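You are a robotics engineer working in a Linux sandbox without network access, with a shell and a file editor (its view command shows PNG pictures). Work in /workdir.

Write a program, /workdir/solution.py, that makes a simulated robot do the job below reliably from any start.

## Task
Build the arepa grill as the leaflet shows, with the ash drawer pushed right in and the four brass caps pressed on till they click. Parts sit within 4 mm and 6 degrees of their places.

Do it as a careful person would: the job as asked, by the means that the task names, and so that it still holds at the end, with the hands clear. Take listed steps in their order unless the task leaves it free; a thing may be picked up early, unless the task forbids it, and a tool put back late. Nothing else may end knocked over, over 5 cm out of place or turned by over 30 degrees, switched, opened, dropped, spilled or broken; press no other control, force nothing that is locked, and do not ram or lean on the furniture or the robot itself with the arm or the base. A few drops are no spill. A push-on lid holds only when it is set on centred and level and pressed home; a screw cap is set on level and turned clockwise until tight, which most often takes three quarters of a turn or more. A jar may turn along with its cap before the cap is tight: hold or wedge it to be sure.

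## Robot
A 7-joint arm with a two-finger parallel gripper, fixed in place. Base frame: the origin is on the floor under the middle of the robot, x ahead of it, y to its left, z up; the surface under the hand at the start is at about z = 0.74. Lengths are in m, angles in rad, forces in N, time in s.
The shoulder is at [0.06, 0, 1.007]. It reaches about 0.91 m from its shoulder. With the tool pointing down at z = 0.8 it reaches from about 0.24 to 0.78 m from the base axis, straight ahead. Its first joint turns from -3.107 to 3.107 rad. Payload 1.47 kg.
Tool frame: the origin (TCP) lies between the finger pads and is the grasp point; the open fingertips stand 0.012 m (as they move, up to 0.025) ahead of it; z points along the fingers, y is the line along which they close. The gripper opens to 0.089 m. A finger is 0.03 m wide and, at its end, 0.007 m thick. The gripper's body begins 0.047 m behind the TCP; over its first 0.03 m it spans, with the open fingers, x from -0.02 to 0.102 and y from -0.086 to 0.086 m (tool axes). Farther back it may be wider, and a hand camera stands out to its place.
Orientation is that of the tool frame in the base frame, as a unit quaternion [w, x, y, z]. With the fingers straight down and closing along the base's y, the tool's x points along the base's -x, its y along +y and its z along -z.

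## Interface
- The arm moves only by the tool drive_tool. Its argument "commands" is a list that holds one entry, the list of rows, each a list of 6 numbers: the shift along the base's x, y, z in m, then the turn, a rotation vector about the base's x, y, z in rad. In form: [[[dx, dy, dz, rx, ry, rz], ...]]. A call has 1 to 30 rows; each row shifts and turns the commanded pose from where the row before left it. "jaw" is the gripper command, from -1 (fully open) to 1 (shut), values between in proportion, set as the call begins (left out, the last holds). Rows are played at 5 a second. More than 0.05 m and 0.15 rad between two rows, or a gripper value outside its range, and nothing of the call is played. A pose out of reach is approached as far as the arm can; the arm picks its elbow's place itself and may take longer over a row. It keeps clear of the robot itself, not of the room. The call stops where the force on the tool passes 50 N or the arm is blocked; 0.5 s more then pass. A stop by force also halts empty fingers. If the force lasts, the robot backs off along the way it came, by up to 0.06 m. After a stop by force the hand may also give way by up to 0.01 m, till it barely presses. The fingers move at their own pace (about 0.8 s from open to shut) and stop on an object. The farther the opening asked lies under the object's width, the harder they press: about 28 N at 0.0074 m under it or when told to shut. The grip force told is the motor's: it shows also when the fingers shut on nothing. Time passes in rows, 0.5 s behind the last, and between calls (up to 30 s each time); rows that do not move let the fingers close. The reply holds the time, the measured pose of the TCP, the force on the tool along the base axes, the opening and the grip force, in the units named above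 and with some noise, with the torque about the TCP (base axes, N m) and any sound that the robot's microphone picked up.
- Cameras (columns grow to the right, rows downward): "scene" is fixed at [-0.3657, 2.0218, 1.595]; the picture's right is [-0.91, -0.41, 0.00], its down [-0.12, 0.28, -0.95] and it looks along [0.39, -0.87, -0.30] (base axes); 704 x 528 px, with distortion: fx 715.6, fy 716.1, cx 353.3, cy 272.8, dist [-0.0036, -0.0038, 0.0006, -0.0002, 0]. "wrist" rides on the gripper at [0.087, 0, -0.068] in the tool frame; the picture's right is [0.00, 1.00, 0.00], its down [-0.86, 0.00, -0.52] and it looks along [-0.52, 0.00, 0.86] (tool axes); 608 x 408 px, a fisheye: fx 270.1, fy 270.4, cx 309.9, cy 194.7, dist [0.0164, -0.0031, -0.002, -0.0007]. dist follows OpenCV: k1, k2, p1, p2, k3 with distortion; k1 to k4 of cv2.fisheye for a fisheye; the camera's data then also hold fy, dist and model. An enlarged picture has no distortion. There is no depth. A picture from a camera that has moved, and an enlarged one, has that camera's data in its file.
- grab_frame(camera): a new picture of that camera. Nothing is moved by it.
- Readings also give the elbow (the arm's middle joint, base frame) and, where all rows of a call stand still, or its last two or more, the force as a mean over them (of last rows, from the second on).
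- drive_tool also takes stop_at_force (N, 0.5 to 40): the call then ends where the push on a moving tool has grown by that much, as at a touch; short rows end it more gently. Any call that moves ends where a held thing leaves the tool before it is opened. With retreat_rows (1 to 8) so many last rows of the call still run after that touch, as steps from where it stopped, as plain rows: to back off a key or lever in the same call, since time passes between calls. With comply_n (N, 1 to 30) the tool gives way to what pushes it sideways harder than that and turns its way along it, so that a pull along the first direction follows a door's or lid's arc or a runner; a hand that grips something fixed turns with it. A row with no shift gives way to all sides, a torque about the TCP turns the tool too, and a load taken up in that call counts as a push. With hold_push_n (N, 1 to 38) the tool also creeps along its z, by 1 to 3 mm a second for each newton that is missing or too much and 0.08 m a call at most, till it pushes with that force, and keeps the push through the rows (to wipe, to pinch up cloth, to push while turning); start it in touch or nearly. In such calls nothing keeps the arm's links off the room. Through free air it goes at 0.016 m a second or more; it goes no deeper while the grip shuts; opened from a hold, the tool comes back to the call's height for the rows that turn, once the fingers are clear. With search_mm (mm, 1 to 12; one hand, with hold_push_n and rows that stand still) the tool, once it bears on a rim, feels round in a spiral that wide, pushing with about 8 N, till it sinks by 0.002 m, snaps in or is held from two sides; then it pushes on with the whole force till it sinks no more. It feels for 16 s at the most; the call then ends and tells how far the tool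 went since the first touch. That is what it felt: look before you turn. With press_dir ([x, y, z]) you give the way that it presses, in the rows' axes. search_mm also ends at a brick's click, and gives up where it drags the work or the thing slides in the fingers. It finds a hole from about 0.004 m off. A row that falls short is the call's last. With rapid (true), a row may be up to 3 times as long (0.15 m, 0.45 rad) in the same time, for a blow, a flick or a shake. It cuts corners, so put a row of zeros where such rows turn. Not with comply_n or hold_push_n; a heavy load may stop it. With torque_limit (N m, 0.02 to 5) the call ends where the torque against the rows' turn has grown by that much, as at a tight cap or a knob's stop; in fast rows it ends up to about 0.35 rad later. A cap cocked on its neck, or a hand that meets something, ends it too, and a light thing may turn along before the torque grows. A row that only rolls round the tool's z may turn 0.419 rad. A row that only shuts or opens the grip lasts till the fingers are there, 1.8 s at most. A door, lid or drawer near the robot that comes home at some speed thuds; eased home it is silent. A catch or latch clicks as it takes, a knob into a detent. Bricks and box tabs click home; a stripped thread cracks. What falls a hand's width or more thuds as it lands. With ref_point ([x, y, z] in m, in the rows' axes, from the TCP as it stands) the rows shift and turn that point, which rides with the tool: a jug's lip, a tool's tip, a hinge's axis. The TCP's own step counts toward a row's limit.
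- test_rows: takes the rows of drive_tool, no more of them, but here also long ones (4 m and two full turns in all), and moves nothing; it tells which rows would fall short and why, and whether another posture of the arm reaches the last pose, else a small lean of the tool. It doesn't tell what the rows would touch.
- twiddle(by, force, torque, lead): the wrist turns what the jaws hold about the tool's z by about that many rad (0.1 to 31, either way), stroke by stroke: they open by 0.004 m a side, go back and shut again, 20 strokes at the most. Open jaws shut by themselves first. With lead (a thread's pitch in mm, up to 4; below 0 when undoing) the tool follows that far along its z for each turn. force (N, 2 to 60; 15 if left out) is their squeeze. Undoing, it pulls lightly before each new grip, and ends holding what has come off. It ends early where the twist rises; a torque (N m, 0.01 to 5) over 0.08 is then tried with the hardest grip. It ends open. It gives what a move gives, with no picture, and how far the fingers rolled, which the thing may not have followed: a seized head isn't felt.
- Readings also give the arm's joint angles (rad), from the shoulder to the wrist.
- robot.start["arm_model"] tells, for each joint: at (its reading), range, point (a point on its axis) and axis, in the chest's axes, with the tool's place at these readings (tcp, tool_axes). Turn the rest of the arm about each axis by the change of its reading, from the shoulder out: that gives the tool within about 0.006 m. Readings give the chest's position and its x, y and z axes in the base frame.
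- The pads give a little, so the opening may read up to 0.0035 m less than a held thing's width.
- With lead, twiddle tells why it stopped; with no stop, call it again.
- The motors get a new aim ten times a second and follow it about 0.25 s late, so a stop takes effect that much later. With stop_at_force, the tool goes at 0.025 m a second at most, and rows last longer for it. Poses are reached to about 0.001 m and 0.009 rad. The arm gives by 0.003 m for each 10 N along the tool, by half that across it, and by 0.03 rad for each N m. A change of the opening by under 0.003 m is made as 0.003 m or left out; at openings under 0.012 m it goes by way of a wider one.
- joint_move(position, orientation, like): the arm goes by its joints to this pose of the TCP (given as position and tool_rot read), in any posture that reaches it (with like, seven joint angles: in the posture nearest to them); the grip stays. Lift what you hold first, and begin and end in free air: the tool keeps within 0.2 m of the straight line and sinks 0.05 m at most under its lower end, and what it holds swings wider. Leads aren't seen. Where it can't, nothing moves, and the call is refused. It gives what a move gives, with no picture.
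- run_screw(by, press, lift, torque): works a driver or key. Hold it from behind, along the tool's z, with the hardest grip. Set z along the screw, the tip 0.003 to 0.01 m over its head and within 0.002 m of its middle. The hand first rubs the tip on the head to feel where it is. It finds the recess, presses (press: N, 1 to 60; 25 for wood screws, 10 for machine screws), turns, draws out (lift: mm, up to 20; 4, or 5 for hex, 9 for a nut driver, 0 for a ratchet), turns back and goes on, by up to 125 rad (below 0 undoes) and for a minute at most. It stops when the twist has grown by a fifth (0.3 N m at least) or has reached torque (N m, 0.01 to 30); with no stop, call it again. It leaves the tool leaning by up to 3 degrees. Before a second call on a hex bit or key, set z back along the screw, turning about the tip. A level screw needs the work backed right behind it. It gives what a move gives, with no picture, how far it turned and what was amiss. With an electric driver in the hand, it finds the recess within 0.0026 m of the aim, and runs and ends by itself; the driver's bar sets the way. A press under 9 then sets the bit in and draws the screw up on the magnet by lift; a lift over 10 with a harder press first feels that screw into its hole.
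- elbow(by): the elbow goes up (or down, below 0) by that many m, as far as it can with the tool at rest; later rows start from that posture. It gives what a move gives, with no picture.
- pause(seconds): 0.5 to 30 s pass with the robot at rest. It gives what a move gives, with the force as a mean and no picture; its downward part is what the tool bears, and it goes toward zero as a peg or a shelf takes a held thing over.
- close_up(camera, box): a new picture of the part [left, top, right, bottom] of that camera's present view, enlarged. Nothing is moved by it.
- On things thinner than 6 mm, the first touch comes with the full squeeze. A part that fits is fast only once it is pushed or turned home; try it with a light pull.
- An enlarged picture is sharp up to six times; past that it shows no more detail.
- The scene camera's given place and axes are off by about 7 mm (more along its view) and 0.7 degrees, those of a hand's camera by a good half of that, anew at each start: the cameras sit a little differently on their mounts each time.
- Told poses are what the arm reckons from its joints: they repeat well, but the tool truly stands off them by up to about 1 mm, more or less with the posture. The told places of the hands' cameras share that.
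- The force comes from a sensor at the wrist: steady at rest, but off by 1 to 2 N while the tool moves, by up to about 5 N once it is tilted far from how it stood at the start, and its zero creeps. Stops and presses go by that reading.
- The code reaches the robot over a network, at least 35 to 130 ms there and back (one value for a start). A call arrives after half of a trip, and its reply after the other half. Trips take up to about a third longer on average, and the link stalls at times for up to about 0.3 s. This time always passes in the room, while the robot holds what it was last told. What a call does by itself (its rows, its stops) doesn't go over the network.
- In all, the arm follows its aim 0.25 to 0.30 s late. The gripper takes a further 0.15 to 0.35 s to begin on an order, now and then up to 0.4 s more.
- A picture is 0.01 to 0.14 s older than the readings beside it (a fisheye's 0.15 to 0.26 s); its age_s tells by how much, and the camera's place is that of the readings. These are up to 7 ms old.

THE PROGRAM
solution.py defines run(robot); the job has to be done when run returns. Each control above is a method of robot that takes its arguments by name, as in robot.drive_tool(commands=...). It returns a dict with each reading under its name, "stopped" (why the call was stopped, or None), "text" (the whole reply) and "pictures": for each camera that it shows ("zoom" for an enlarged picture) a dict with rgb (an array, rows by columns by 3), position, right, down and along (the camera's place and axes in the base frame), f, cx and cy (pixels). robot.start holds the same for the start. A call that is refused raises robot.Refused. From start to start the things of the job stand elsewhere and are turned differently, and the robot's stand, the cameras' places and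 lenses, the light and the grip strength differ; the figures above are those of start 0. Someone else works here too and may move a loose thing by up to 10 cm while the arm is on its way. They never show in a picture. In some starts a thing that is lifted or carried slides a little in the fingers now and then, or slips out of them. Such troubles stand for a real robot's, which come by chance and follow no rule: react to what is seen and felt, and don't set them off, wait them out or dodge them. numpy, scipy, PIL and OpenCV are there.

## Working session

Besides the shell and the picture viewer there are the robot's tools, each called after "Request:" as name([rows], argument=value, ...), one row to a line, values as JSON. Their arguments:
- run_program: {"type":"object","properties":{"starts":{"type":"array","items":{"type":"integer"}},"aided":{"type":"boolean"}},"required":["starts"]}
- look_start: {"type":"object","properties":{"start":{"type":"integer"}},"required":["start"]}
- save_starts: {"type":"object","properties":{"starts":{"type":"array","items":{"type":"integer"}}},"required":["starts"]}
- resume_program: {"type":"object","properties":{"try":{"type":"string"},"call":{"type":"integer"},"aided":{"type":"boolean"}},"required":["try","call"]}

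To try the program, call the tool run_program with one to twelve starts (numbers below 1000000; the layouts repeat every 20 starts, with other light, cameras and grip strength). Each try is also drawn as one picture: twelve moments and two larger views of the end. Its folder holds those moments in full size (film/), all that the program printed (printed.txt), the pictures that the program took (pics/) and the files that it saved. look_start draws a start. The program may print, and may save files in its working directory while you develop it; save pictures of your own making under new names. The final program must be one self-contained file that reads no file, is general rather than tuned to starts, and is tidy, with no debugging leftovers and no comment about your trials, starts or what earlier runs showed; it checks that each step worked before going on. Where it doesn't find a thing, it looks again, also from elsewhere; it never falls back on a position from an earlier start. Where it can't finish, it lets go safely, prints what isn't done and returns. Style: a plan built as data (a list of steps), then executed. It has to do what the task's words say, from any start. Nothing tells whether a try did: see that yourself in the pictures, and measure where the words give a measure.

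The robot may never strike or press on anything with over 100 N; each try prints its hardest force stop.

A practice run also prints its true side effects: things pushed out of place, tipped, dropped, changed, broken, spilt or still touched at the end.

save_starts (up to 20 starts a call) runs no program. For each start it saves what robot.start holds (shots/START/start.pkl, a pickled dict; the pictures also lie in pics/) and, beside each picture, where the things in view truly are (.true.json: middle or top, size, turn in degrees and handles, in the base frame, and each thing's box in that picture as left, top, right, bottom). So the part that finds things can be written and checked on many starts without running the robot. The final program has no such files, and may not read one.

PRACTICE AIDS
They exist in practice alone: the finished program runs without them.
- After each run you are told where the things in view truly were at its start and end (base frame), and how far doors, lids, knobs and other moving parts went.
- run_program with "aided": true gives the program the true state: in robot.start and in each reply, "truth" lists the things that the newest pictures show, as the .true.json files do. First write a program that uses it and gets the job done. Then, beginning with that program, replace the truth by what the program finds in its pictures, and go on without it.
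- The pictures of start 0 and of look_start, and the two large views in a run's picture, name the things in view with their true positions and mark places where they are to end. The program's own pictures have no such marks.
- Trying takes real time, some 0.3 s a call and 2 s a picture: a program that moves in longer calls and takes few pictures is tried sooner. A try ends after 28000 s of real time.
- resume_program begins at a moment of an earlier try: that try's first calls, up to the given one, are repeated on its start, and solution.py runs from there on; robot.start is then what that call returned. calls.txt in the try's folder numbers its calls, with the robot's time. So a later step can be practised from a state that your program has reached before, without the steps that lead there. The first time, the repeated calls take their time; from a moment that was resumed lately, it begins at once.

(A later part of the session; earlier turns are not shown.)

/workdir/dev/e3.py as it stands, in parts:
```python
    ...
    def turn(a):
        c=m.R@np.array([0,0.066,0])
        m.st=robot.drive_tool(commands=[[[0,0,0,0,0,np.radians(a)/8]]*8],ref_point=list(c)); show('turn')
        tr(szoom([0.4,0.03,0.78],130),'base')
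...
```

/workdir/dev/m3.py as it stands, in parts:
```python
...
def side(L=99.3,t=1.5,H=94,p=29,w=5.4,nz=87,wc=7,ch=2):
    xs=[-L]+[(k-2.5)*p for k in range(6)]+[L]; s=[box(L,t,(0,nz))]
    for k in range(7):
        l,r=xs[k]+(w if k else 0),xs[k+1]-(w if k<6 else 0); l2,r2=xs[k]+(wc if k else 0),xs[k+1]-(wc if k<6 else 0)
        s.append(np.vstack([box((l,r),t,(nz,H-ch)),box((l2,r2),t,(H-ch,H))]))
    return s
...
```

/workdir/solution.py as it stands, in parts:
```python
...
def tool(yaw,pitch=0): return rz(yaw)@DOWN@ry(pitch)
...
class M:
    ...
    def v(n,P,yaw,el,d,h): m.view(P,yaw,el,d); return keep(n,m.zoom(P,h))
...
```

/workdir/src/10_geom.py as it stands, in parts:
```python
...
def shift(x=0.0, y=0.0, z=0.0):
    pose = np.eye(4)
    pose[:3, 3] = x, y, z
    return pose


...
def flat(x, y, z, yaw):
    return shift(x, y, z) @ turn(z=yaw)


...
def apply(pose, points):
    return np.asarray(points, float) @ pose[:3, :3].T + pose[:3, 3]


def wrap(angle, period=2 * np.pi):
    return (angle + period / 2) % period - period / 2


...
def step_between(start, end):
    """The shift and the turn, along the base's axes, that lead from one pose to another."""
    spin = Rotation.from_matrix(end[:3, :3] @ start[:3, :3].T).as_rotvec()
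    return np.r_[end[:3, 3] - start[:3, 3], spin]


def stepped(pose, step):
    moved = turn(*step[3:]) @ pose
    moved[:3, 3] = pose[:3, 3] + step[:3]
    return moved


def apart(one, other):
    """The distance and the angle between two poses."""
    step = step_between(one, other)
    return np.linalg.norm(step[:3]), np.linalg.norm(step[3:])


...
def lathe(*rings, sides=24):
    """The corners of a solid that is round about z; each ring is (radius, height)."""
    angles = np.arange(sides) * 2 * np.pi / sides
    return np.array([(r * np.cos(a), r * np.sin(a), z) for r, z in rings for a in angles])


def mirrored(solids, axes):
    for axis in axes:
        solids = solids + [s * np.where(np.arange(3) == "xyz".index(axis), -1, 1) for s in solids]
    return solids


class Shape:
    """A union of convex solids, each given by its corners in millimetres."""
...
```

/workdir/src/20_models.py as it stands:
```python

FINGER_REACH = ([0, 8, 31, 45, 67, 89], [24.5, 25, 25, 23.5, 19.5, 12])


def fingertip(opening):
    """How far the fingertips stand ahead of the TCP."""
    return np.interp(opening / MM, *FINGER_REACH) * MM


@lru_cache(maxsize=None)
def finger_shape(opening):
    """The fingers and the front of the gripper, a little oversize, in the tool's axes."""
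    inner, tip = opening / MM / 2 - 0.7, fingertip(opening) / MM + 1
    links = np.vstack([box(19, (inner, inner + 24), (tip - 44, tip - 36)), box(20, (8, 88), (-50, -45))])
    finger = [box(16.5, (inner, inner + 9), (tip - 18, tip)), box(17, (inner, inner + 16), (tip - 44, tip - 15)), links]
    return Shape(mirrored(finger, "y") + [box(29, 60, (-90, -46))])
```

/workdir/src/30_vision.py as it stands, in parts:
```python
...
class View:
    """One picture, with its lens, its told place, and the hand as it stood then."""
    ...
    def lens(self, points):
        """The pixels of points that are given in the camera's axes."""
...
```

View /workdir/pics/m.png

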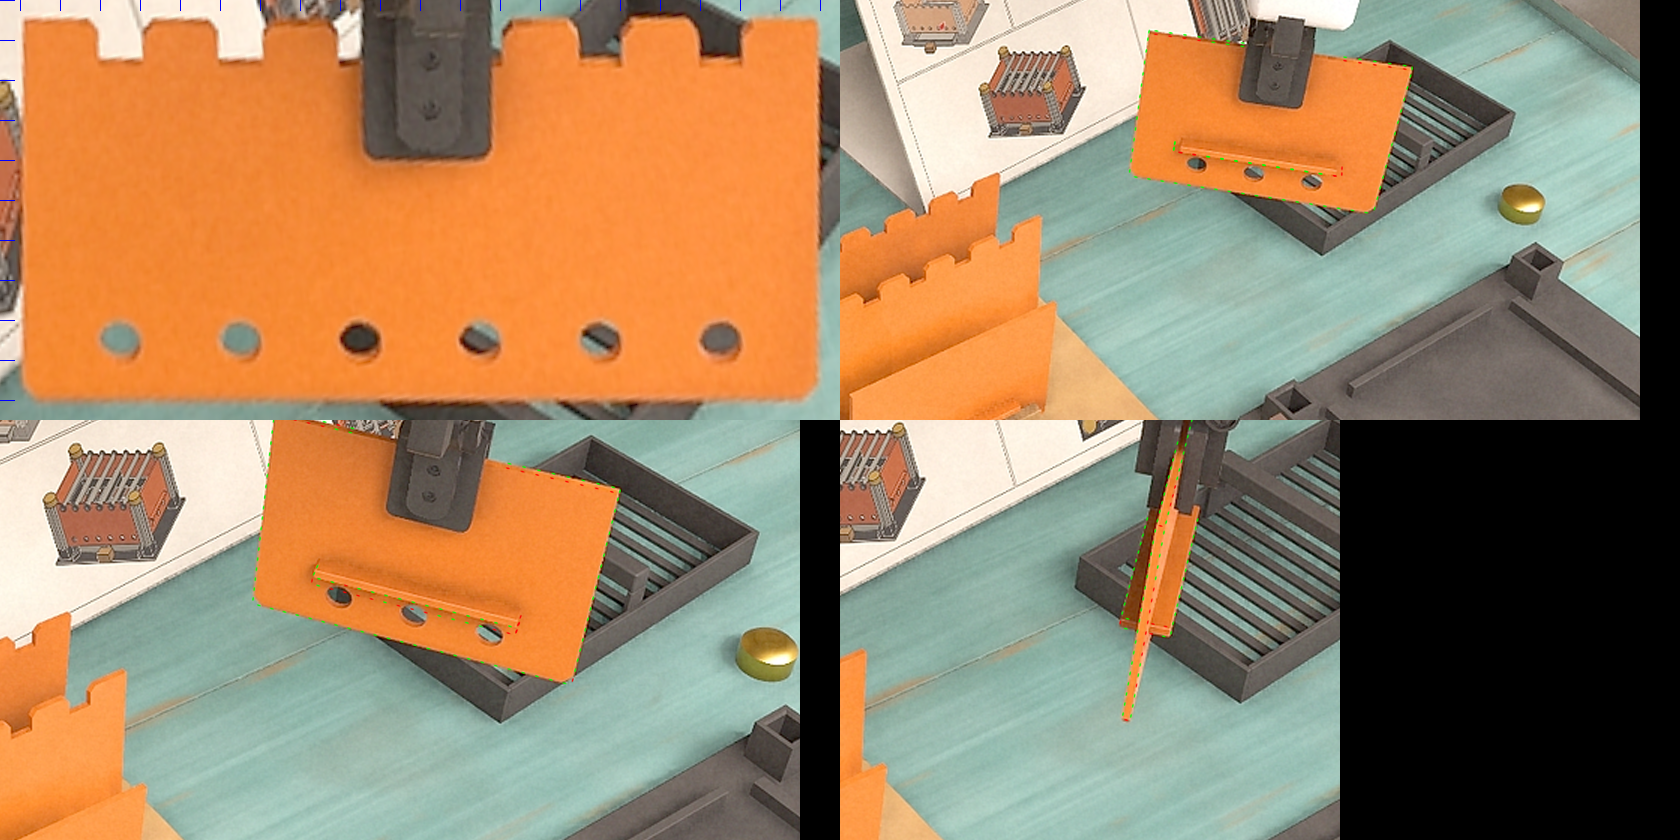

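```bash
cd /workdir
python3 - <<'E'
s=open('src/20_models.py').read()
head='''
# ------------------------------------------------------------------- the kit, in millimetres

SOCKET_X, SOCKET_Y, SOCKET_TOP, PLATE_TOP, STOP_Y = 105, 70, 34, 12, 65.5
TENON, POST_TOP, PEG_TOP = 20, 115, 123
PANEL_TOP, NOTCH_FLOOR, LEDGE_TOP = 94, 84, 28
NOTCHES = [30 * k - 75 for k in range(6)]
KNOB_Y, DRAWER_FRONT, DRAWER_BACK, DRAWER_RIM = -68, -44, 79, 16
GRATE_TOP = 44


def base_solids():
    wall = np.vstack([box(11, (7, 11), (PLATE_TOP, 32.5)), box(11, (8.4, 11), (32.5, SOCKET_TOP))])
    socket = [apply(flat(SOCKET_X, SOCKET_Y, 0, k * 90 * DEG), wall) for k in range(4)]
    rail = np.vstack([box((75.8, 83), (-70, 62), (PLATE_TOP, 20)), box((82, 83), (-87, -70), (PLATE_TOP, 20))])
    stop = box(60, (STOP_Y - 2.5, STOP_Y + 2.5), (PLATE_TOP, 22))
    return [box(124.8, 89.7, (8, PLATE_TOP)), stop, *mirrored([rail], "x"), *mirrored(socket, "xy")]


def post_solids():
    rib = np.vstack([box((2, 11), (2, 11), (TENON, 110)), box((4.2, 11), (4.2, 11), (110, POST_TOP))])
    peg = lathe((4, POST_TOP), (4, PEG_TOP - 1), (3, PEG_TOP), sides=16)
    return [*mirrored([rib], "xy"), box(4, 4, (TENON, POST_TOP)), box(6.7, 6.7, (0, TENON)), peg]


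def sheet_solid(half_length, top):
    return np.vstack([box(half_length - 3, 1.5, (0, 3)), box(half_length, 1.5, (3, top))])


def side_solids():
    feet = np.r_[-99.5, np.add.outer(NOTCHES, [-5.5, 5.5]).ravel(), 99.5].reshape(-1, 2)
    tops = np.r_[-99.5, np.add.outer(NOTCHES, [-7.2, 7.2]).ravel(), 99.5].reshape(-1, 2)
    teeth = [np.vstack([box(tuple(foot), 1.5, (NOTCH_FLOOR, 91.5)), box(tuple(top), 1.5, (91.5, PANEL_TOP))])
             for foot, top in zip(feet, tops)]
    return [sheet_solid(99.5, NOTCH_FLOOR), *teeth]


def drawer_solids():
    rim = (0, DRAWER_RIM)
    walls = [box(74.8, (DRAWER_FRONT, DRAWER_FRONT + 2.6), rim), box(74.8, (DRAWER_BACK - 2.6, DRAWER_BACK), rim),
             *mirrored([box((72.2, 74.8), (DRAWER_FRONT, DRAWER_BACK), rim)], "x")]
    knob = np.vstack([box(14.7, (-78.5, -56.5), (3, 15)), box(12.5, (-76.3, -58.7), (1, 17.5))])
    return [*walls, box(74.8, (DRAWER_FRONT, DRAWER_BACK), (0, 2.5)), knob, box(4, (-57, DRAWER_FRONT), (6, 12.5))]


def grate_solids():
    frame = [*mirrored([box((98.6, 101.5), 56, (0, 20.5))], "x"), *mirrored([box(101.5, (53, 56), (0, 20.5))], "y")]
    handle = [box(5.7, 52.6, (37.5, 43)), *mirrored([box(5.7, (50, 52.6), (0, 40))], "y")]
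    return [*frame, *handle, *(box((14 * k - 3.1, 14 * k + 3.1), 56, (0, 2.5)) for k in range(-6, 7))]


def bar_solids():
    solids = [lathe((4.9, -80), (4.9, 80), sides=20), *mirrored([lathe((7.5, 75), (7.5, 78), sides=16)], "z")]
    return [solid[:, [0, 2, 1]] for solid in solids]


def cap_solids():
    dome = [(19.33 * np.sin(a), 19.33 * np.cos(a) - 1.33) for a in np.linspace(46.4, 6, 4) * DEG]
    return [lathe((14, 0), *dome, sides=20)]


SHAPES = {
    "base": Shape(base_solids()),
    "post": Shape(post_solids()),
    "side panel": Shape(side_solids()),
    "end panel": Shape([sheet_solid(64.5, PANEL_TOP), box(40, 9.5, (24.5, LEDGE_TOP))]),
    "drawer": Shape(drawer_solids()),
    "grate": Shape(grate_solids()),
    "bar": Shape(bar_solids()),
    "cap": Shape(cap_solids()),
    "rack": Shape([box(154, 115, (0, 10))]),
    "holder": Shape([box(87, 67, (0, 10)), *mirrored([box(83, (38.5, 48.5), (10, 20))], "y")]),
}


def part_pose(x, y, z, yaw=0):
    return flat(x * MM, y * MM, z * MM, yaw * DEG)


# Where the parts stand in the rack and lie in the bar holder when the kit is unpacked.
PACKED = {
    "rack": [*(("post", part_pose(-124, y, 12)) for y in (-81, -27, 27, 81)),
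             *(("end panel", part_pose(x, 6, 10, 90)) for x in (-26, 24)),
             *(("side panel", part_pose(x, 6, 10, 90)) for x in (80, 130))],
    "holder": [("bar", part_pose(27.5 * (k - 2.5), 0, 24.5)) for k in range(6)],
}
'''
open('src/20_models.py','w').write(head+s)
E
cat > src/40_arm.py <<'E'

# ------------------------------------------------------------------------------------------ arm

FULL_OPENING = 0.0888
SHOULDER = np.array([0.06, 0.0, 1.007])
STILL = np.zeros(6)


class Trouble(Exception):
    """A step did not go as it should."""


def hand(point, yaw, lean=0.0):
    """A tool pose, fingers down. The camera is on the side that yaw points to; lean swings the
    fingers toward that side."""
    return flat(*point, yaw) @ turn(x=np.pi) @ turn(y=lean)


def heading(tool):
    """The yaw of a tool pose."""
    return np.arctan2(tool[0, 1], -tool[1, 1])


def bearing(tool):
    return np.arctan2(tool[1, 3], tool[0, 3] - SHOULDER[0])


def wrist_roll(tool):
    """About how far the last joint is turned in this pose."""
    wrist = tool @ shift(z=-0.2)
    return wrap(bearing(wrist) - heading(tool))


def within_reach(tool):
    """Whether the wrist is neither too far from the shoulder, too near it, nor rolled too far."""
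    axis = tool[:3, 2]
    out = tool[:3, 3] - 0.247 * axis - SHOULDER
    across = np.linalg.norm(out - axis * (out @ axis))
    return 0.125 < np.hypot(across - 0.076, out @ axis) < 0.642 and abs(wrist_roll(tool)) < 166 * DEG


class Arm:
    """The robot's controls in terms of poses."""

    def __init__(self, robot):
        self.robot = robot
        self.read(robot.start)
        self.aim = self.pose
        self.mount_error = np.eye(4)
        self.wide = View(robot.start["pictures"]["wrist"], self.pose, self.opening, self.mount_error)
        self.mount = inv(self.pose) @ self.wide.told

    def read(self, reply):
        self.pose = shift(*reply["position"])
        self.pose[:3, :3] = Rotation.from_quat(np.roll(reply["tool_rot"], -1)).as_matrix()
        self.opening = reply["grip_width"]
        self.force = np.array(reply.get("mean force", reply["wrist_force"]))
        self.roll = reply["joint angles"][-1]
        self.stopped, self.text = reply["stopped"], reply["text"]

    def drive(self, rows, **options):
        """Plays the rows; tells whether all of them were played and reached."""
        for first in range(0, len(rows), 30):
            some = rows[first:first + 30]
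            self.read(self.robot.drive_tool(commands=[[list(map(float, row)) for row in some]], **options))
            if self.stopped or "out of reach" in self.text:
                self.aim = self.pose
                return False
            for row in some:
                self.aim = stepped(self.aim, row)
        return True

    def rows_through(self, goals, pace):
        """Rows that lead through the poses, each leg eased in and out, within the wrist's roll."""
        rows, start, roll = [], self.aim, self.roll
        for goal in goals:
            swing = wrap(heading(goal) - heading(start))
            roll += wrap(wrist_roll(goal) - wrist_roll(start) + swing) - swing
            if abs(roll) > 185 * DEG:
                swing, roll = swing + np.sign(roll) * 2 * np.pi, wrap(roll)
            rest = step_between(start, stepped(goal, np.r_[0, 0, 0, 0, 0, -swing]))
            count = int(max(np.linalg.norm(rest[:3]) / 0.048, (abs(swing) + np.linalg.norm(rest[3:])) / 0.145) / pace) + 1
            shares = np.r_[0.5, np.ones(count - 1), 0.5] if count > 1 else np.ones(1)
            last = start
            for done in np.cumsum(shares) / shares.sum():
                here = stepped(stepped(start, rest * done), np.r_[0, 0, 0, 0, 0, swing * done])
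                rows.append(step_between(last, here))
                last = here
            start = goal
        return rows

    def move(self, *goals, pace=1.0, opening=None):
        """Goes through free air and comes to rest."""
        options = {} if opening is None else {"jaw": 1 - 2 * opening / FULL_OPENING}
        if not self.drive(self.rows_through(goals, pace) + [STILL, STILL], **options):
            raise Trouble("the arm was stopped" if self.stopped else "a pose is out of reach")

    def settle(self, goal):
        """Goes through free air to a pose and corrects what is left over."""
        self.move(goal, pace=0.6)
        for _ in range(2):
            distance, angle = apart(self.pose, goal)
            if distance < 0.35 * MM and angle < 0.2 * DEG:
                break
            self.drive([step_between(self.pose, goal), STILL, STILL])
        self.aim = goal

    def feel(self, goal, force, stride=5 * MM, **options):
        """Goes straight and slowly toward a pose till the push has grown by force; tells whether
        it got there."""
        start, step = self.aim, step_between(self.aim, goal)
        count = int(max(np.linalg.norm(step[:3]) / stride, np.linalg.norm(step[3:]) / 0.05)) + 1
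        if self.drive([step / count] * count, stop_at_force=force, **options):
            return True
        done = (self.pose[:3, 3] - start[:3, 3]) @ step[:3] / max(step[:3] @ step[:3], 1e-12)
        self.aim = stepped(start, step * np.clip(done, 0, 1))
        return False

    def grip(self, opening):
        self.drive([STILL], jaw=1 - 2 * opening / FULL_OPENING)

    def rest(self):
        self.read(self.robot.pause(seconds=0.5))

    def view(self, picture):
        view = View(picture, self.pose, self.opening, self.mount_error)
        view.tool = view.told @ inv(self.mount)
        return view

    def look(self):
        """The hand camera's whole picture."""
        return self.view(self.robot.grab_frame(camera="wrist")["pictures"]["wrist"])

    def look_at(self, points, margin=6):
        """An enlarged picture that holds the points."""
        size = np.array(self.wide.rgb.shape[1::-1])
        pixels = self.wide.lens(apply(inv(self.pose @ self.mount @ self.mount_error), points))
        pixels = np.clip(pixels, self.wide.centre - 190, self.wide.centre + 190)
        middle = (pixels.min(axis=0) + pixels.max(axis=0)) / 2
        half = np.maximum(np.ptp(pixels, axis=0) / 2 + margin, 40)
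        frame = np.r_[np.maximum(middle - half, 0), np.minimum(middle + half, size)]
        return self.view(self.robot.close_up(camera="wrist", box=[int(v) for v in frame])["pictures"]["zoom"])

E
cat > dev/e7.py <<'E'
import pickle
def run(robot):
    a=Arm(robot); out={'survey':[],'cal':[]}; truth={}
    def note(r):
        for t in r['truth']: truth[t['name'],tuple(t['centre'])]=t
    note(robot.start)
    a.move(shift(z=1.1-a.pose[2,3])@a.pose)
    ys=[0.36,0.15,-0.06,-0.27,-0.46]
    if a.pose[1,3]<0: ys=ys[::-1]
    for y in ys:
        a.move(hand((0.52,y,1.11),0,31*DEG))
        r=robot.grab_frame(camera='wrist'); note(r); out['survey'].append((r['pictures']['wrist'],a.pose,a.opening))
    b=[t for t in truth.values() if 'base' in t['name']][0]; B=flat(*b['centre'][:2],.74,b['yaw']*DEG)
    for yaw,lean,h,back in ((-90,0,.22,.02),(0,0,.22,.02),(90,0,.22,.02),(0,31,.19,0.04)):
        T=hand(B[:3,3]+[0,0,h],yaw*DEG,lean*DEG); T=shift(*(-back*np.array([np.cos(yaw*DEG),np.sin(yaw*DEG),0])))@T
        if not out['cal']: a.move(shift(z=1.1-T[2,3])@T)
        a.move(T); v=a.look_at(apply(B,SHAPES['base'].corners))
        p=dict(rgb=v.rgb,f=v.focal[0],cx=v.centre[0],cy=v.centre[1],position=v.told[:3,3],right=v.told[:3,0],down=v.told[:3,1],along=v.told[:3,2])
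        out['cal'].append((p,a.pose,a.opening))
    out['truth']=list(truth.values()); pickle.dump(out,open('survey.pkl','wb'))
    r=robot.test_rows(commands=[[[0.6,0,0,0,0,0]]]); 
    if b['centre'][0]==0.606: print(r); print(robot.test_rows(commands=[[[0.01,0,0,0,0,0]]]))
E
cat src/*.py dev/e7.py > solution.py
```

```text
(no output)
```

Request:
run_program(starts=[0,2,5,7,8,13,15,18], aided=true)

```text
start 0: the program ran to its end; ended at 35 s after 21 calls; force stops 0; side effects: none; picture: runs/009_start0/film.png
truly, at the start (base frame, m): grill base middle [0.522, 0.043, 0.757], turned -161.0 degrees; grooved corner post middle [0.435, 0.39, 0.813], turned -90.0 degrees; grooved corner post middle [0.435, 0.336, 0.813], turned -90.0 degrees; grooved corner post middle [0.435, 0.282, 0.813], turned -90.0 degrees; grooved corner post middle [0.435, 0.228, 0.813], turned -90.0 degrees; notched side panel middle [0.689, 0.315, 0.797], turned -90.0 degrees; ledged end panel middle [0.584, 0.315, 0.797], turned -90.0 degrees; notched side panel middle [0.639, 0.315, 0.797], turned -90.0 degrees; ledged end panel middle [0.531, 0.315, 0.797], turned -90.0 degrees; ash drawer middle [0.724, -0.5, 0.749], turned 17.0 degrees; charcoal grate middle [0.643, -0.213, 0.762], turned 1.0 degrees; grill bar middle [0.399, -0.368, 0.765], turned 0.0 degrees; grill bar middle [0.427, -0.368, 0.765], turned 0.0 degrees; grill bar middle [0.453, -0.368, 0.765], turned 0.0 degrees; grill bar middle [0.481, -0.368, 0.765], turned 0.0 degrees; grill bar middle [0.509, -0.368, 0.765], turned 0.0 degrees
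truly, at the end (base frame, m): grill base middle [0.522, 0.043, 0.757], turned -161.0 degrees; grooved corner post middle [0.435, 0.39, 0.813], turned -90.0 degrees; grooved corner post middle [0.435, 0.336, 0.813], turned -90.0 degrees; grooved corner post middle [0.435, 0.282, 0.813], turned -90.0 degrees; grooved corner post middle [0.435, 0.228, 0.813], turned -90.0 degrees; notched side panel middle [0.689, 0.315, 0.797], turned -90.0 degrees; ledged end panel middle [0.584, 0.315, 0.797], turned -90.0 degrees; notched side panel middle [0.639, 0.315, 0.797], turned -90.0 degrees; ledged end panel middle [0.531, 0.315, 0.797], turned -90.0 degrees; ash drawer middle [0.724, -0.5, 0.749], turned 17.0 degrees; charcoal grate middle [0.643, -0.213, 0.762], turned 1.0 degrees; grill bar middle [0.399, -0.368, 0.765], turned 0.0 degrees; grill bar middle [0.427, -0.368, 0.765], turned 0.0 degrees; grill bar middle [0.453, -0.368, 0.765], turned 0.0 degrees; grill bar middle [0.481, -0.368, 0.765], turned 0.0 degrees; grill bar middle [0.509, -0.368, 0.765], turned 0.0 degrees

start 2: the program ran to its end; ended at 34 s after 22 calls; force stops 0; side effects: none; picture: runs/009_start2/film.png
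truly, at the start (base frame, m): grill base middle [0.606, -0.088, 0.757], turned 91.0 degrees; grooved corner post middle [0.385, 0.29, 0.813], turned -90.0 degrees; grooved corner post middle [0.385, 0.236, 0.813], turned -90.0 degrees; grooved corner post middle [0.385, 0.182, 0.813], turned -90.0 degrees; grooved corner post middle [0.385, 0.128, 0.813], turned -90.0 degrees; notched side panel middle [0.639, 0.215, 0.797], turned -90.0 degrees; ledged end panel middle [0.534, 0.215, 0.797], turned -90.0 degrees; notched side panel middle [0.589, 0.215, 0.797], turned -90.0 degrees; ledged end panel middle [0.481, 0.215, 0.797], turned -90.0 degrees; ash drawer middle [0.67, -0.539, 0.749], turned -152.0 degrees; charcoal grate middle [0.584, -0.309, 0.762], turned 1.0 degrees; grill bar middle [0.349, -0.468, 0.765], turned 0.0 degrees; grill bar middle [0.377, -0.468, 0.765], turned 0.0 degrees; grill bar middle [0.403, -0.468, 0.765], turned 0.0 degrees; grill bar middle [0.431, -0.468, 0.765], turned 0.0 degrees; grill bar middle [0.459, -0.468, 0.765], turned 0.0 degrees
truly, at the end (base frame, m): grill base middle [0.606, -0.088, 0.757], turned 91.0 degrees; grooved corner post middle [0.385, 0.29, 0.813], turned -90.0 degrees; grooved corner post middle [0.385, 0.236, 0.813], turned -90.0 degrees; grooved corner post middle [0.385, 0.182, 0.813], turned -90.0 degrees; grooved corner post middle [0.385, 0.128, 0.813], turned -90.0 degrees; notched side panel middle [0.639, 0.215, 0.797], turned -90.0 degrees; ledged end panel middle [0.534, 0.215, 0.797], turned -90.0 degrees; notched side panel middle [0.589, 0.215, 0.797], turned -90.0 degrees; ledged end panel middle [0.481, 0.215, 0.797], turned -90.0 degrees; ash drawer middle [0.67, -0.539, 0.749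], turned -152.0 degrees; charcoal grate middle [0.584, -0.309, 0.762], turned 1.0 degrees; grill bar middle [0.349, -0.468, 0.765], turned 0.0 degrees; grill bar middle [0.377, -0.468, 0.765], turned 0.0 degrees; grill bar middle [0.403, -0.468, 0.765], turned 0.0 degrees; grill bar middle [0.431, -0.468, 0.765], turned 0.0 degrees; grill bar middle [0.459, -0.468, 0.765], turned 0.0 degrees
ilt': 11, 'foot_top_z': [0.756, 0.774]}], 'pictures': {}}
{'stopped': None, 'text': 'every row is in reach', 'every row is in reach': '', 'truth': [{'name': 'grill base', 'centre': [0.606, -0.088, 0.757], 'size': [0.25, 0.18, 0.034], 'yaw': 91.0, 'tilt': 0, 'foot_top_z': [0.74, 0.774]}, {'name': 'grooved corner post', 'centre': [0.385, 0.29, 0.813], 'size': [0.022, 0.022, 0.123], 'yaw': -90.0, 'tilt': 0, 'foot_top_z': [0.752, 0.875]}, {'name': 'grooved corner post', 'centre': [0.385, 0.236, 0.813], 'size': [0.022, 0.022, 0.123], 'yaw': -90.0, 'tilt': 0, 'foot_top_z': [0.752, 0.875]}, {'name': 'grooved corner post', 'centre': [0.385, 0.182, 0.813], 'size': [0.022, 0.022, 0.123], 'yaw': -90.0, 'tilt': 0, 'foot_top_z': [0.752, 0.875]}, {'name': 'grooved corner post', 'centre': [0.385, 0.128, 0.813], 'size': [0.022, 0.022, 0.123], 'yaw': -90.0, 'tilt': 0, 'foot_top_z': [0.752, 0.875]}, {'name': 'notched side panel', 'centre': [0.639, 0.215, 0.797], 'size': [0.199, 0.003, 0.094], 'yaw': -90.0, 'tilt': 1, 'foot_top_z': [0.75, 0.844]}, {'name': 'ledged end panel', 'centre': [0.534, 0.215, 0.797], 'size': [0.129, 0.019, 0.094], 'yaw': -90.0, 'tilt': 1, 'foot_top_z': [0.75, 0.844]}, {'name': 'notched side panel', 'centre': [0.589, 0.215, 0.797], 'size': [0.199, 0.003, 0.094], 'yaw': -90.0, 'tilt': 1, 'foot_top_z': [0.75, 0.844]}, {'name': 'ledged end panel', 'centre': [0.481, 0.215, 0.797],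 'size': [0.129, 0.019, 0.094], 'yaw': -90.0, 'tilt': 1, 'foot_top_z': [0.75, 0.844]}, {'name': 'ash drawer', 'centre': [0.67, -0.539, 0.749], 'size': [0.15, 0.158, 0.019], 'yaw': -152.0, 'tilt': 0, 'foot_top_z': [0.74, 0.759]}, {'name': 'charcoal grate', 'centre': [0.584, -0.309, 0.762], 'size': [0.203, 0.112, 0.044], 'yaw': 1.0, 'tilt': 0, 'foot_top_z': [0.74, 0.784]}, {'name': 'grill bar', 'centre': [0.349, -0.468, 0.765], 'size': [0.015, 0.16, 0.015], 'yaw': 0.0, 'tilt': 11, 'foot_top_z': [0.756, 0.774]}, {'name': 'grill bar', 'centre': [0.377, -0.468, 0.765], 'size': [0.015, 0.16, 0.015], 'yaw': 0.0, 'tilt': 11, 'foot_top_z': [0.756, 0.774]}, {'name': 'grill bar', 'centre': [0.403, -0.468, 0.765], 'size': [0.015, 0.16, 0.015], 'yaw': 0.0, 'tilt': 11, 'foot_top_z': [0.756, 0.774]}, {'name': 'grill bar', 'centre': [0.431, -0.468, 0.765], 'size': [0.015, 0.16, 0.015], 'yaw': 0.0, 'tilt': 11, 'foot_top_z': [0.756, 0.774]}, {'name': 'grill bar', 'centre': [0.459, -0.468, 0.765], 'size': [0.015, 0.16, 0.015], 'yaw': 0.0, 'tilt': 11, 'foot_top_z': [0.756, 0.774]}], 'pictures': {}}

start 5: the program ran to its end; ended at 36 s after 21 calls; force stops 0; side effects: none; picture: runs/009_start5/film.png
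truly, at the start (base frame, m): grill base middle [0.517, -0.074, 0.757], turned 179.0 degrees; grooved corner post middle [0.385, 0.29, 0.813], turned -90.0 degrees; grooved corner post middle [0.385, 0.236, 0.813], turned -90.0 degrees; grooved corner post middle [0.385, 0.182, 0.813], turned -90.0 degrees; grooved corner post middle [0.385, 0.128, 0.813], turned -90.0 degrees; notched side panel middle [0.639, 0.215, 0.797], turned -90.0 degrees; ledged end panel middle [0.534, 0.215, 0.797], turned -90.0 degrees; notched side panel middle [0.589, 0.215, 0.797], turned -90.0 degrees; ledged end panel middle [0.481, 0.215, 0.797], turned -90.0 degrees; ash drawer middle [0.745, -0.493, 0.749], turned 128.0 degrees; charcoal grate middle [0.59, -0.277, 0.762], turned -18.0 degrees; grill bar middle [0.349, -0.468, 0.765], turned 0.0 degrees; grill bar middle [0.377, -0.468, 0.765], turned 0.0 degrees; grill bar middle [0.403, -0.468, 0.765], turned 0.0 degrees; grill bar middle [0.431, -0.468, 0.765], turned 0.0 degrees; grill bar middle [0.459, -0.468, 0.765], turned 0.0 degrees
truly, at the end (base frame, m): grill base middle [0.517, -0.074, 0.757], turned 179.0 degrees; grooved corner post middle [0.385, 0.29, 0.813], turned -90.0 degrees; grooved corner post middle [0.385, 0.236, 0.813], turned -90.0 degrees; grooved corner post middle [0.385, 0.182, 0.813], turned -90.0 degrees; grooved corner post middle [0.385, 0.128, 0.813], turned -90.0 degrees; notched side panel middle [0.639, 0.215, 0.797], turned -90.0 degrees; ledged end panel middle [0.534, 0.215, 0.797], turned -90.0 degrees; notched side panel middle [0.589, 0.215, 0.797], turned -90.0 degrees; ledged end panel middle [0.481, 0.215, 0.797], turned -90.0 degrees; ash drawer middle [0.745, -0.493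, 0.749], turned 128.0 degrees; charcoal grate middle [0.59, -0.277, 0.762], turned -18.0 degrees; grill bar middle [0.349, -0.468, 0.765], turned 0.0 degrees; grill bar middle [0.377, -0.468, 0.765], turned 0.0 degrees; grill bar middle [0.403, -0.468, 0.765], turned 0.0 degrees; grill bar middle [0.431, -0.468, 0.765], turned 0.0 degrees; grill bar middle [0.459, -0.468, 0.765], turned 0.0 degrees

start 7: the program ran to its end; ended at 35 s after 21 calls; force stops 0; side effects: none; picture: runs/009_start7/film.png
truly, at the start (base frame, m): grill base middle [0.612, -0.113, 0.757], turned -137.0 degrees; grooved corner post middle [0.435, 0.24, 0.813], turned -90.0 degrees; grooved corner post middle [0.435, 0.186, 0.813], turned -90.0 degrees; grooved corner post middle [0.435, 0.132, 0.813], turned -90.0 degrees; grooved corner post middle [0.435, 0.078, 0.813], turned -90.0 degrees; notched side panel middle [0.689, 0.165, 0.797], turned -90.0 degrees; ledged end panel middle [0.584, 0.165, 0.797], turned -90.0 degrees; notched side panel middle [0.639, 0.165, 0.797], turned -90.0 degrees; ledged end panel middle [0.531, 0.165, 0.797], turned -90.0 degrees; ash drawer middle [0.68, -0.571, 0.749], turned -91.0 degrees; charcoal grate middle [0.599, -0.343, 0.762], turned 1.0 degrees; grill bar middle [0.399, -0.518, 0.765], turned 0.0 degrees; grill bar middle [0.427, -0.518, 0.765], turned 0.0 degrees; grill bar middle [0.453, -0.518, 0.765], turned 0.0 degrees; grill bar middle [0.481, -0.518, 0.765], turned 0.0 degrees; grill bar middle [0.509, -0.518, 0.765], turned 0.0 degrees
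truly, at the end (base frame, m): grill base middle [0.612, -0.113, 0.757], turned -137.0 degrees; grooved corner post middle [0.435, 0.24, 0.813], turned -90.0 degrees; grooved corner post middle [0.435, 0.186, 0.813], turned -90.0 degrees; grooved corner post middle [0.435, 0.132, 0.813], turned -90.0 degrees; grooved corner post middle [0.435, 0.078, 0.813], turned -90.0 degrees; notched side panel middle [0.689, 0.165, 0.797], turned -90.0 degrees; ledged end panel middle [0.584, 0.165, 0.797], turned -90.0 degrees; notched side panel middle [0.639, 0.165, 0.797], turned -90.0 degrees; ledged end panel middle [0.531, 0.165, 0.797], turned -90.0 degrees; ash drawer middle [0.68, -0.571, 0.749], turned -91.0 degrees; charcoal grate middle [0.599, -0.343, 0.762], turned 1.0 degrees; grill bar middle [0.399, -0.518, 0.765], turned 0.0 degrees; grill bar middle [0.427, -0.518, 0.765], turned 0.0 degrees; grill bar middle [0.453, -0.518, 0.765], turned 0.0 degrees; grill bar middle [0.481, -0.518, 0.765], turned 0.0 degrees; grill bar middle [0.509, -0.518, 0.765], turned 0.0 degrees

start 8: the program ran to its end; ended at 36 s after 21 calls; force stops 0; side effects: none; picture: runs/009_start8/film.png
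truly, at the start (base frame, m): grill base middle [0.49, -0.055, 0.757], turned -175.0 degrees; grooved corner post middle [0.385, 0.24, 0.813], turned -90.0 degrees; grooved corner post middle [0.385, 0.186, 0.813], turned -90.0 degrees; grooved corner post middle [0.385, 0.132, 0.813], turned -90.0 degrees; grooved corner post middle [0.385, 0.078, 0.813], turned -90.0 degrees; notched side panel middle [0.639, 0.165, 0.797], turned -90.0 degrees; ledged end panel middle [0.534, 0.165, 0.797], turned -90.0 degrees; notched side panel middle [0.589, 0.165, 0.797], turned -90.0 degrees; ledged end panel middle [0.481, 0.165, 0.797], turned -90.0 degrees; ash drawer middle [0.693, -0.515, 0.749], turned -57.0 degrees; charcoal grate middle [0.575, -0.264, 0.762], turned 18.0 degrees; grill bar middle [0.349, -0.518, 0.765], turned 0.0 degrees; grill bar middle [0.377, -0.518, 0.765], turned 0.0 degrees; grill bar middle [0.403, -0.518, 0.765], turned 0.0 degrees; grill bar middle [0.431, -0.518, 0.765], turned 0.0 degrees; grill bar middle [0.459, -0.518, 0.765], turned 0.0 degrees
truly, at the end (base frame, m): grill base middle [0.49, -0.055, 0.757], turned -175.0 degrees; grooved corner post middle [0.385, 0.24, 0.813], turned -90.0 degrees; grooved corner post middle [0.385, 0.186, 0.813], turned -90.0 degrees; grooved corner post middle [0.385, 0.132, 0.813], turned -90.0 degrees; grooved corner post middle [0.385, 0.078, 0.813], turned -90.0 degrees; notched side panel middle [0.639, 0.165, 0.797], turned -90.0 degrees; ledged end panel middle [0.534, 0.165, 0.797], turned -90.0 degrees; notched side panel middle [0.589, 0.165, 0.797], turned -90.0 degrees; ledged end panel middle [0.481, 0.165, 0.797], turned -90.0 degrees; ash drawer middle [0.693, -0.515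, 0.749], turned -57.0 degrees; charcoal grate middle [0.575, -0.264, 0.762], turned 18.0 degrees; grill bar middle [0.349, -0.518, 0.765], turned 0.0 degrees; grill bar middle [0.377, -0.518, 0.765], turned 0.0 degrees; grill bar middle [0.403, -0.518, 0.765], turned 0.0 degrees; grill bar middle [0.431, -0.518, 0.765], turned 0.0 degrees; grill bar middle [0.459, -0.518, 0.765], turned 0.0 degrees

start 13: the program ran to its end; ended at 34 s after 21 calls; force stops 0; side effects: none; picture: runs/009_start13/film.png
truly, at the start (base frame, m): grill base middle [0.66, -0.035, 0.757], turned 167.0 degrees; grooved corner post middle [0.535, 0.34, 0.813], turned -90.0 degrees; grooved corner post middle [0.535, 0.286, 0.813], turned -90.0 degrees; grooved corner post middle [0.535, 0.232, 0.813], turned -90.0 degrees; grooved corner post middle [0.535, 0.178, 0.813], turned -90.0 degrees; notched side panel middle [0.789, 0.265, 0.797], turned -90.0 degrees; ledged end panel middle [0.684, 0.265, 0.797], turned -90.0 degrees; notched side panel middle [0.739, 0.265, 0.797], turned -90.0 degrees; ledged end panel middle [0.631, 0.265, 0.797], turned -90.0 degrees; ash drawer middle [0.777, -0.49, 0.749], turned 123.0 degrees; charcoal grate middle [0.727, -0.242, 0.762], turned -1.0 degrees; grill bar middle [0.499, -0.418, 0.765], turned 0.0 degrees; grill bar middle [0.527, -0.418, 0.765], turned 0.0 degrees; grill bar middle [0.553, -0.418, 0.765], turned 0.0 degrees; grill bar middle [0.581, -0.418, 0.765], turned 0.0 degrees; grill bar middle [0.609, -0.418, 0.765], turned 0.0 degrees
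truly, at the end (base frame, m): grill base middle [0.66, -0.035, 0.757], turned 167.0 degrees; grooved corner post middle [0.535, 0.34, 0.813], turned -90.0 degrees; grooved corner post middle [0.535, 0.286, 0.813], turned -90.0 degrees; grooved corner post middle [0.535, 0.232, 0.813], turned -90.0 degrees; grooved corner post middle [0.535, 0.178, 0.813], turned -90.0 degrees; notched side panel middle [0.789, 0.265, 0.797], turned -90.0 degrees; ledged end panel middle [0.684, 0.265, 0.797], turned -90.0 degrees; notched side panel middle [0.739, 0.265, 0.797], turned -90.0 degrees; ledged end panel middle [0.631, 0.265, 0.797], turned -90.0 degrees; ash drawer middle [0.777, -0.49, 0.749], turned 123.0 degrees; charcoal grate middle [0.727, -0.242, 0.762], turned -1.0 degrees; grill bar middle [0.499, -0.418, 0.765], turned 0.0 degrees; grill bar middle [0.527, -0.418, 0.765], turned 0.0 degrees; grill bar middle [0.553, -0.418, 0.765], turned 0.0 degrees; grill bar middle [0.581, -0.418, 0.765], turned 0.0 degrees; grill bar middle [0.609, -0.418, 0.765], turned 0.0 degrees

start 15: the program crashed; ended at 21 s after 12 calls; force stops 0; side effects: none; picture: runs/009_start15/film.png
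truly, at the start (base frame, m): grill base middle [0.688, 0.083, 0.757], turned -167.0 degrees; grooved corner post middle [0.535, 0.44, 0.813], turned -90.0 degrees; grooved corner post middle [0.535, 0.386, 0.813], turned -90.0 degrees; grooved corner post middle [0.535, 0.332, 0.813], turned -90.0 degrees; grooved corner post middle [0.535, 0.278, 0.813], turned -90.0 degrees; notched side panel middle [0.789, 0.365, 0.797], turned -90.0 degrees; ledged end panel middle [0.684, 0.365, 0.797], turned -90.0 degrees; notched side panel middle [0.739, 0.365, 0.797], turned -90.0 degrees; ledged end panel middle [0.631, 0.365, 0.797], turned -90.0 degrees; ash drawer middle [0.808, -0.439, 0.749], turned 167.0 degrees; charcoal grate middle [0.735, -0.137, 0.762], turned 14.0 degrees; grill bar middle [0.499, -0.318, 0.765], turned 0.0 degrees; grill bar middle [0.527, -0.318, 0.765], turned 0.0 degrees; grill bar middle [0.553, -0.318, 0.765], turned 0.0 degrees; grill bar middle [0.581, -0.318, 0.765], turned 0.0 degrees; grill bar middle [0.609, -0.318, 0.765], turned 0.0 degrees
truly, at the end (base frame, m): grill base middle [0.688, 0.083, 0.757], turned -167.0 degrees; grooved corner post middle [0.535, 0.44, 0.813], turned -90.0 degrees; grooved corner post middle [0.535, 0.386, 0.813], turned -90.0 degrees; grooved corner post middle [0.535, 0.332, 0.813], turned -90.0 degrees; grooved corner post middle [0.535, 0.278, 0.813], turned -90.0 degrees; notched side panel middle [0.789, 0.365, 0.797], turned -90.0 degrees; ledged end panel middle [0.684, 0.365, 0.797], turned -90.0 degrees; notched side panel middle [0.739, 0.365, 0.797], turned -90.0 degrees; ledged end panel middle [0.631, 0.365, 0.797], turned -90.0 degrees; ash drawer middle [0.808, -0.439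, 0.749], turned 167.0 degrees; charcoal grate middle [0.735, -0.137, 0.762], turned 14.0 degrees; grill bar middle [0.499, -0.318, 0.765], turned 0.0 degrees; grill bar middle [0.527, -0.318, 0.765], turned 0.0 degrees; grill bar middle [0.553, -0.318, 0.765], turned 0.0 degrees; grill bar middle [0.581, -0.318, 0.765], turned 0.0 degrees; grill bar middle [0.609, -0.318, 0.765], turned 0.0 degrees
Traceback (most recent call last):
  File "solution.py", line 596, in run
    if not out['cal']: a.move(shift(z=1.1-T[2,3])@T)
                       ~~~~~~^^^^^^^^^^^^^^^^^^^^^^^
  File "solution.py", line 533, in move
    raise Trouble("the arm was stopped" if self.stopped else "a pose is out of reach")
<run_path>.Trouble: a pose is out of reach

start 18: the program crashed; ended at 21 s after 12 calls; force stops 0; side effects: none; picture: runs/009_start18/film.png
truly, at the start (base frame, m): grill base middle [0.704, -0.039, 0.757], turned 106.0 degrees; grooved corner post middle [0.535, 0.34, 0.813], turned -90.0 degrees; grooved corner post middle [0.535, 0.286, 0.813], turned -90.0 degrees; grooved corner post middle [0.535, 0.232, 0.813], turned -90.0 degrees; grooved corner post middle [0.535, 0.178, 0.813], turned -90.0 degrees; notched side panel middle [0.789, 0.265, 0.797], turned -90.0 degrees; ledged end panel middle [0.684, 0.265, 0.797], turned -90.0 degrees; notched side panel middle [0.739, 0.265, 0.797], turned -90.0 degrees; ledged end panel middle [0.631, 0.265, 0.797], turned -90.0 degrees; ash drawer middle [0.808, -0.428, 0.749], turned -97.0 degrees; charcoal grate middle [0.699, -0.258, 0.762], turned -1.0 degrees; grill bar middle [0.499, -0.418, 0.765], turned 0.0 degrees; grill bar middle [0.527, -0.418, 0.765], turned 0.0 degrees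; grill bar middle [0.553, -0.418, 0.765], turned 0.0 degrees; grill bar middle [0.581, -0.418, 0.765], turned 0.0 degrees; grill bar middle [0.609, -0.418, 0.765], turned 0.0 degrees
truly, at the end (base frame, m): grill base middle [0.704, -0.039, 0.757], turned 106.0 degrees; grooved corner post middle [0.535, 0.34, 0.813], turned -90.0 degrees; grooved corner post middle [0.535, 0.286, 0.813], turned -90.0 degrees; grooved corner post middle [0.535, 0.232, 0.813], turned -90.0 degrees; grooved corner post middle [0.535, 0.178, 0.813], turned -90.0 degrees; notched side panel middle [0.789, 0.265, 0.797], turned -90.0 degrees; ledged end panel middle [0.684, 0.265, 0.797], turned -90.0 degrees; notched side panel middle [0.739, 0.265, 0.797], turned -90.0 degrees; ledged end panel middle [0.631, 0.265, 0.797], turned -90.0 degrees; ash drawer middle [0.808, -0.428, 0.749], turned -97.0 degrees; charcoal grate middle [0.699, -0.258, 0.762], turned -1.0 degrees; grill bar middle [0.499, -0.418, 0.765], turned 0.0 degrees; grill bar middle [0.527, -0.418, 0.765], turned 0.0 degrees; grill bar middle [0.553, -0.418, 0.765], turned 0.0 degrees; grill bar middle [0.581, -0.418, 0.765], turned 0.0 degrees; grill bar middle [0.609, -0.418, 0.765], turned 0.0 degrees
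Traceback (most recent call last):
  File "solution.py", line 596, in run
    if not out['cal']: a.move(shift(z=1.1-T[2,3])@T)
                       ~~~~~~^^^^^^^^^^^^^^^^^^^^^^^
  File "solution.py", line 533, in move
    raise Trouble("the arm was stopped" if self.stopped else "a pose is out of reach")
<run_path>.Trouble: a pose is out of reach
```

```bash
cd /workdir; for d in runs/0{09,1?}_start*; do s=${d##*start}; cp $d/survey.pkl data/survey$s.pkl; done; ls data
```

```text
m6.pkl
survey0.pkl
survey13.pkl
survey2.pkl
survey5.pkl
survey7.pkl
survey8.pklcp: cannot stat 'runs/009_start15/survey.pkl': No such file or directory
cp: cannot stat 'runs/009_start18/survey.pkl': No such file or directory
cp: target 'data/survey8.pkl': Not a directory
```

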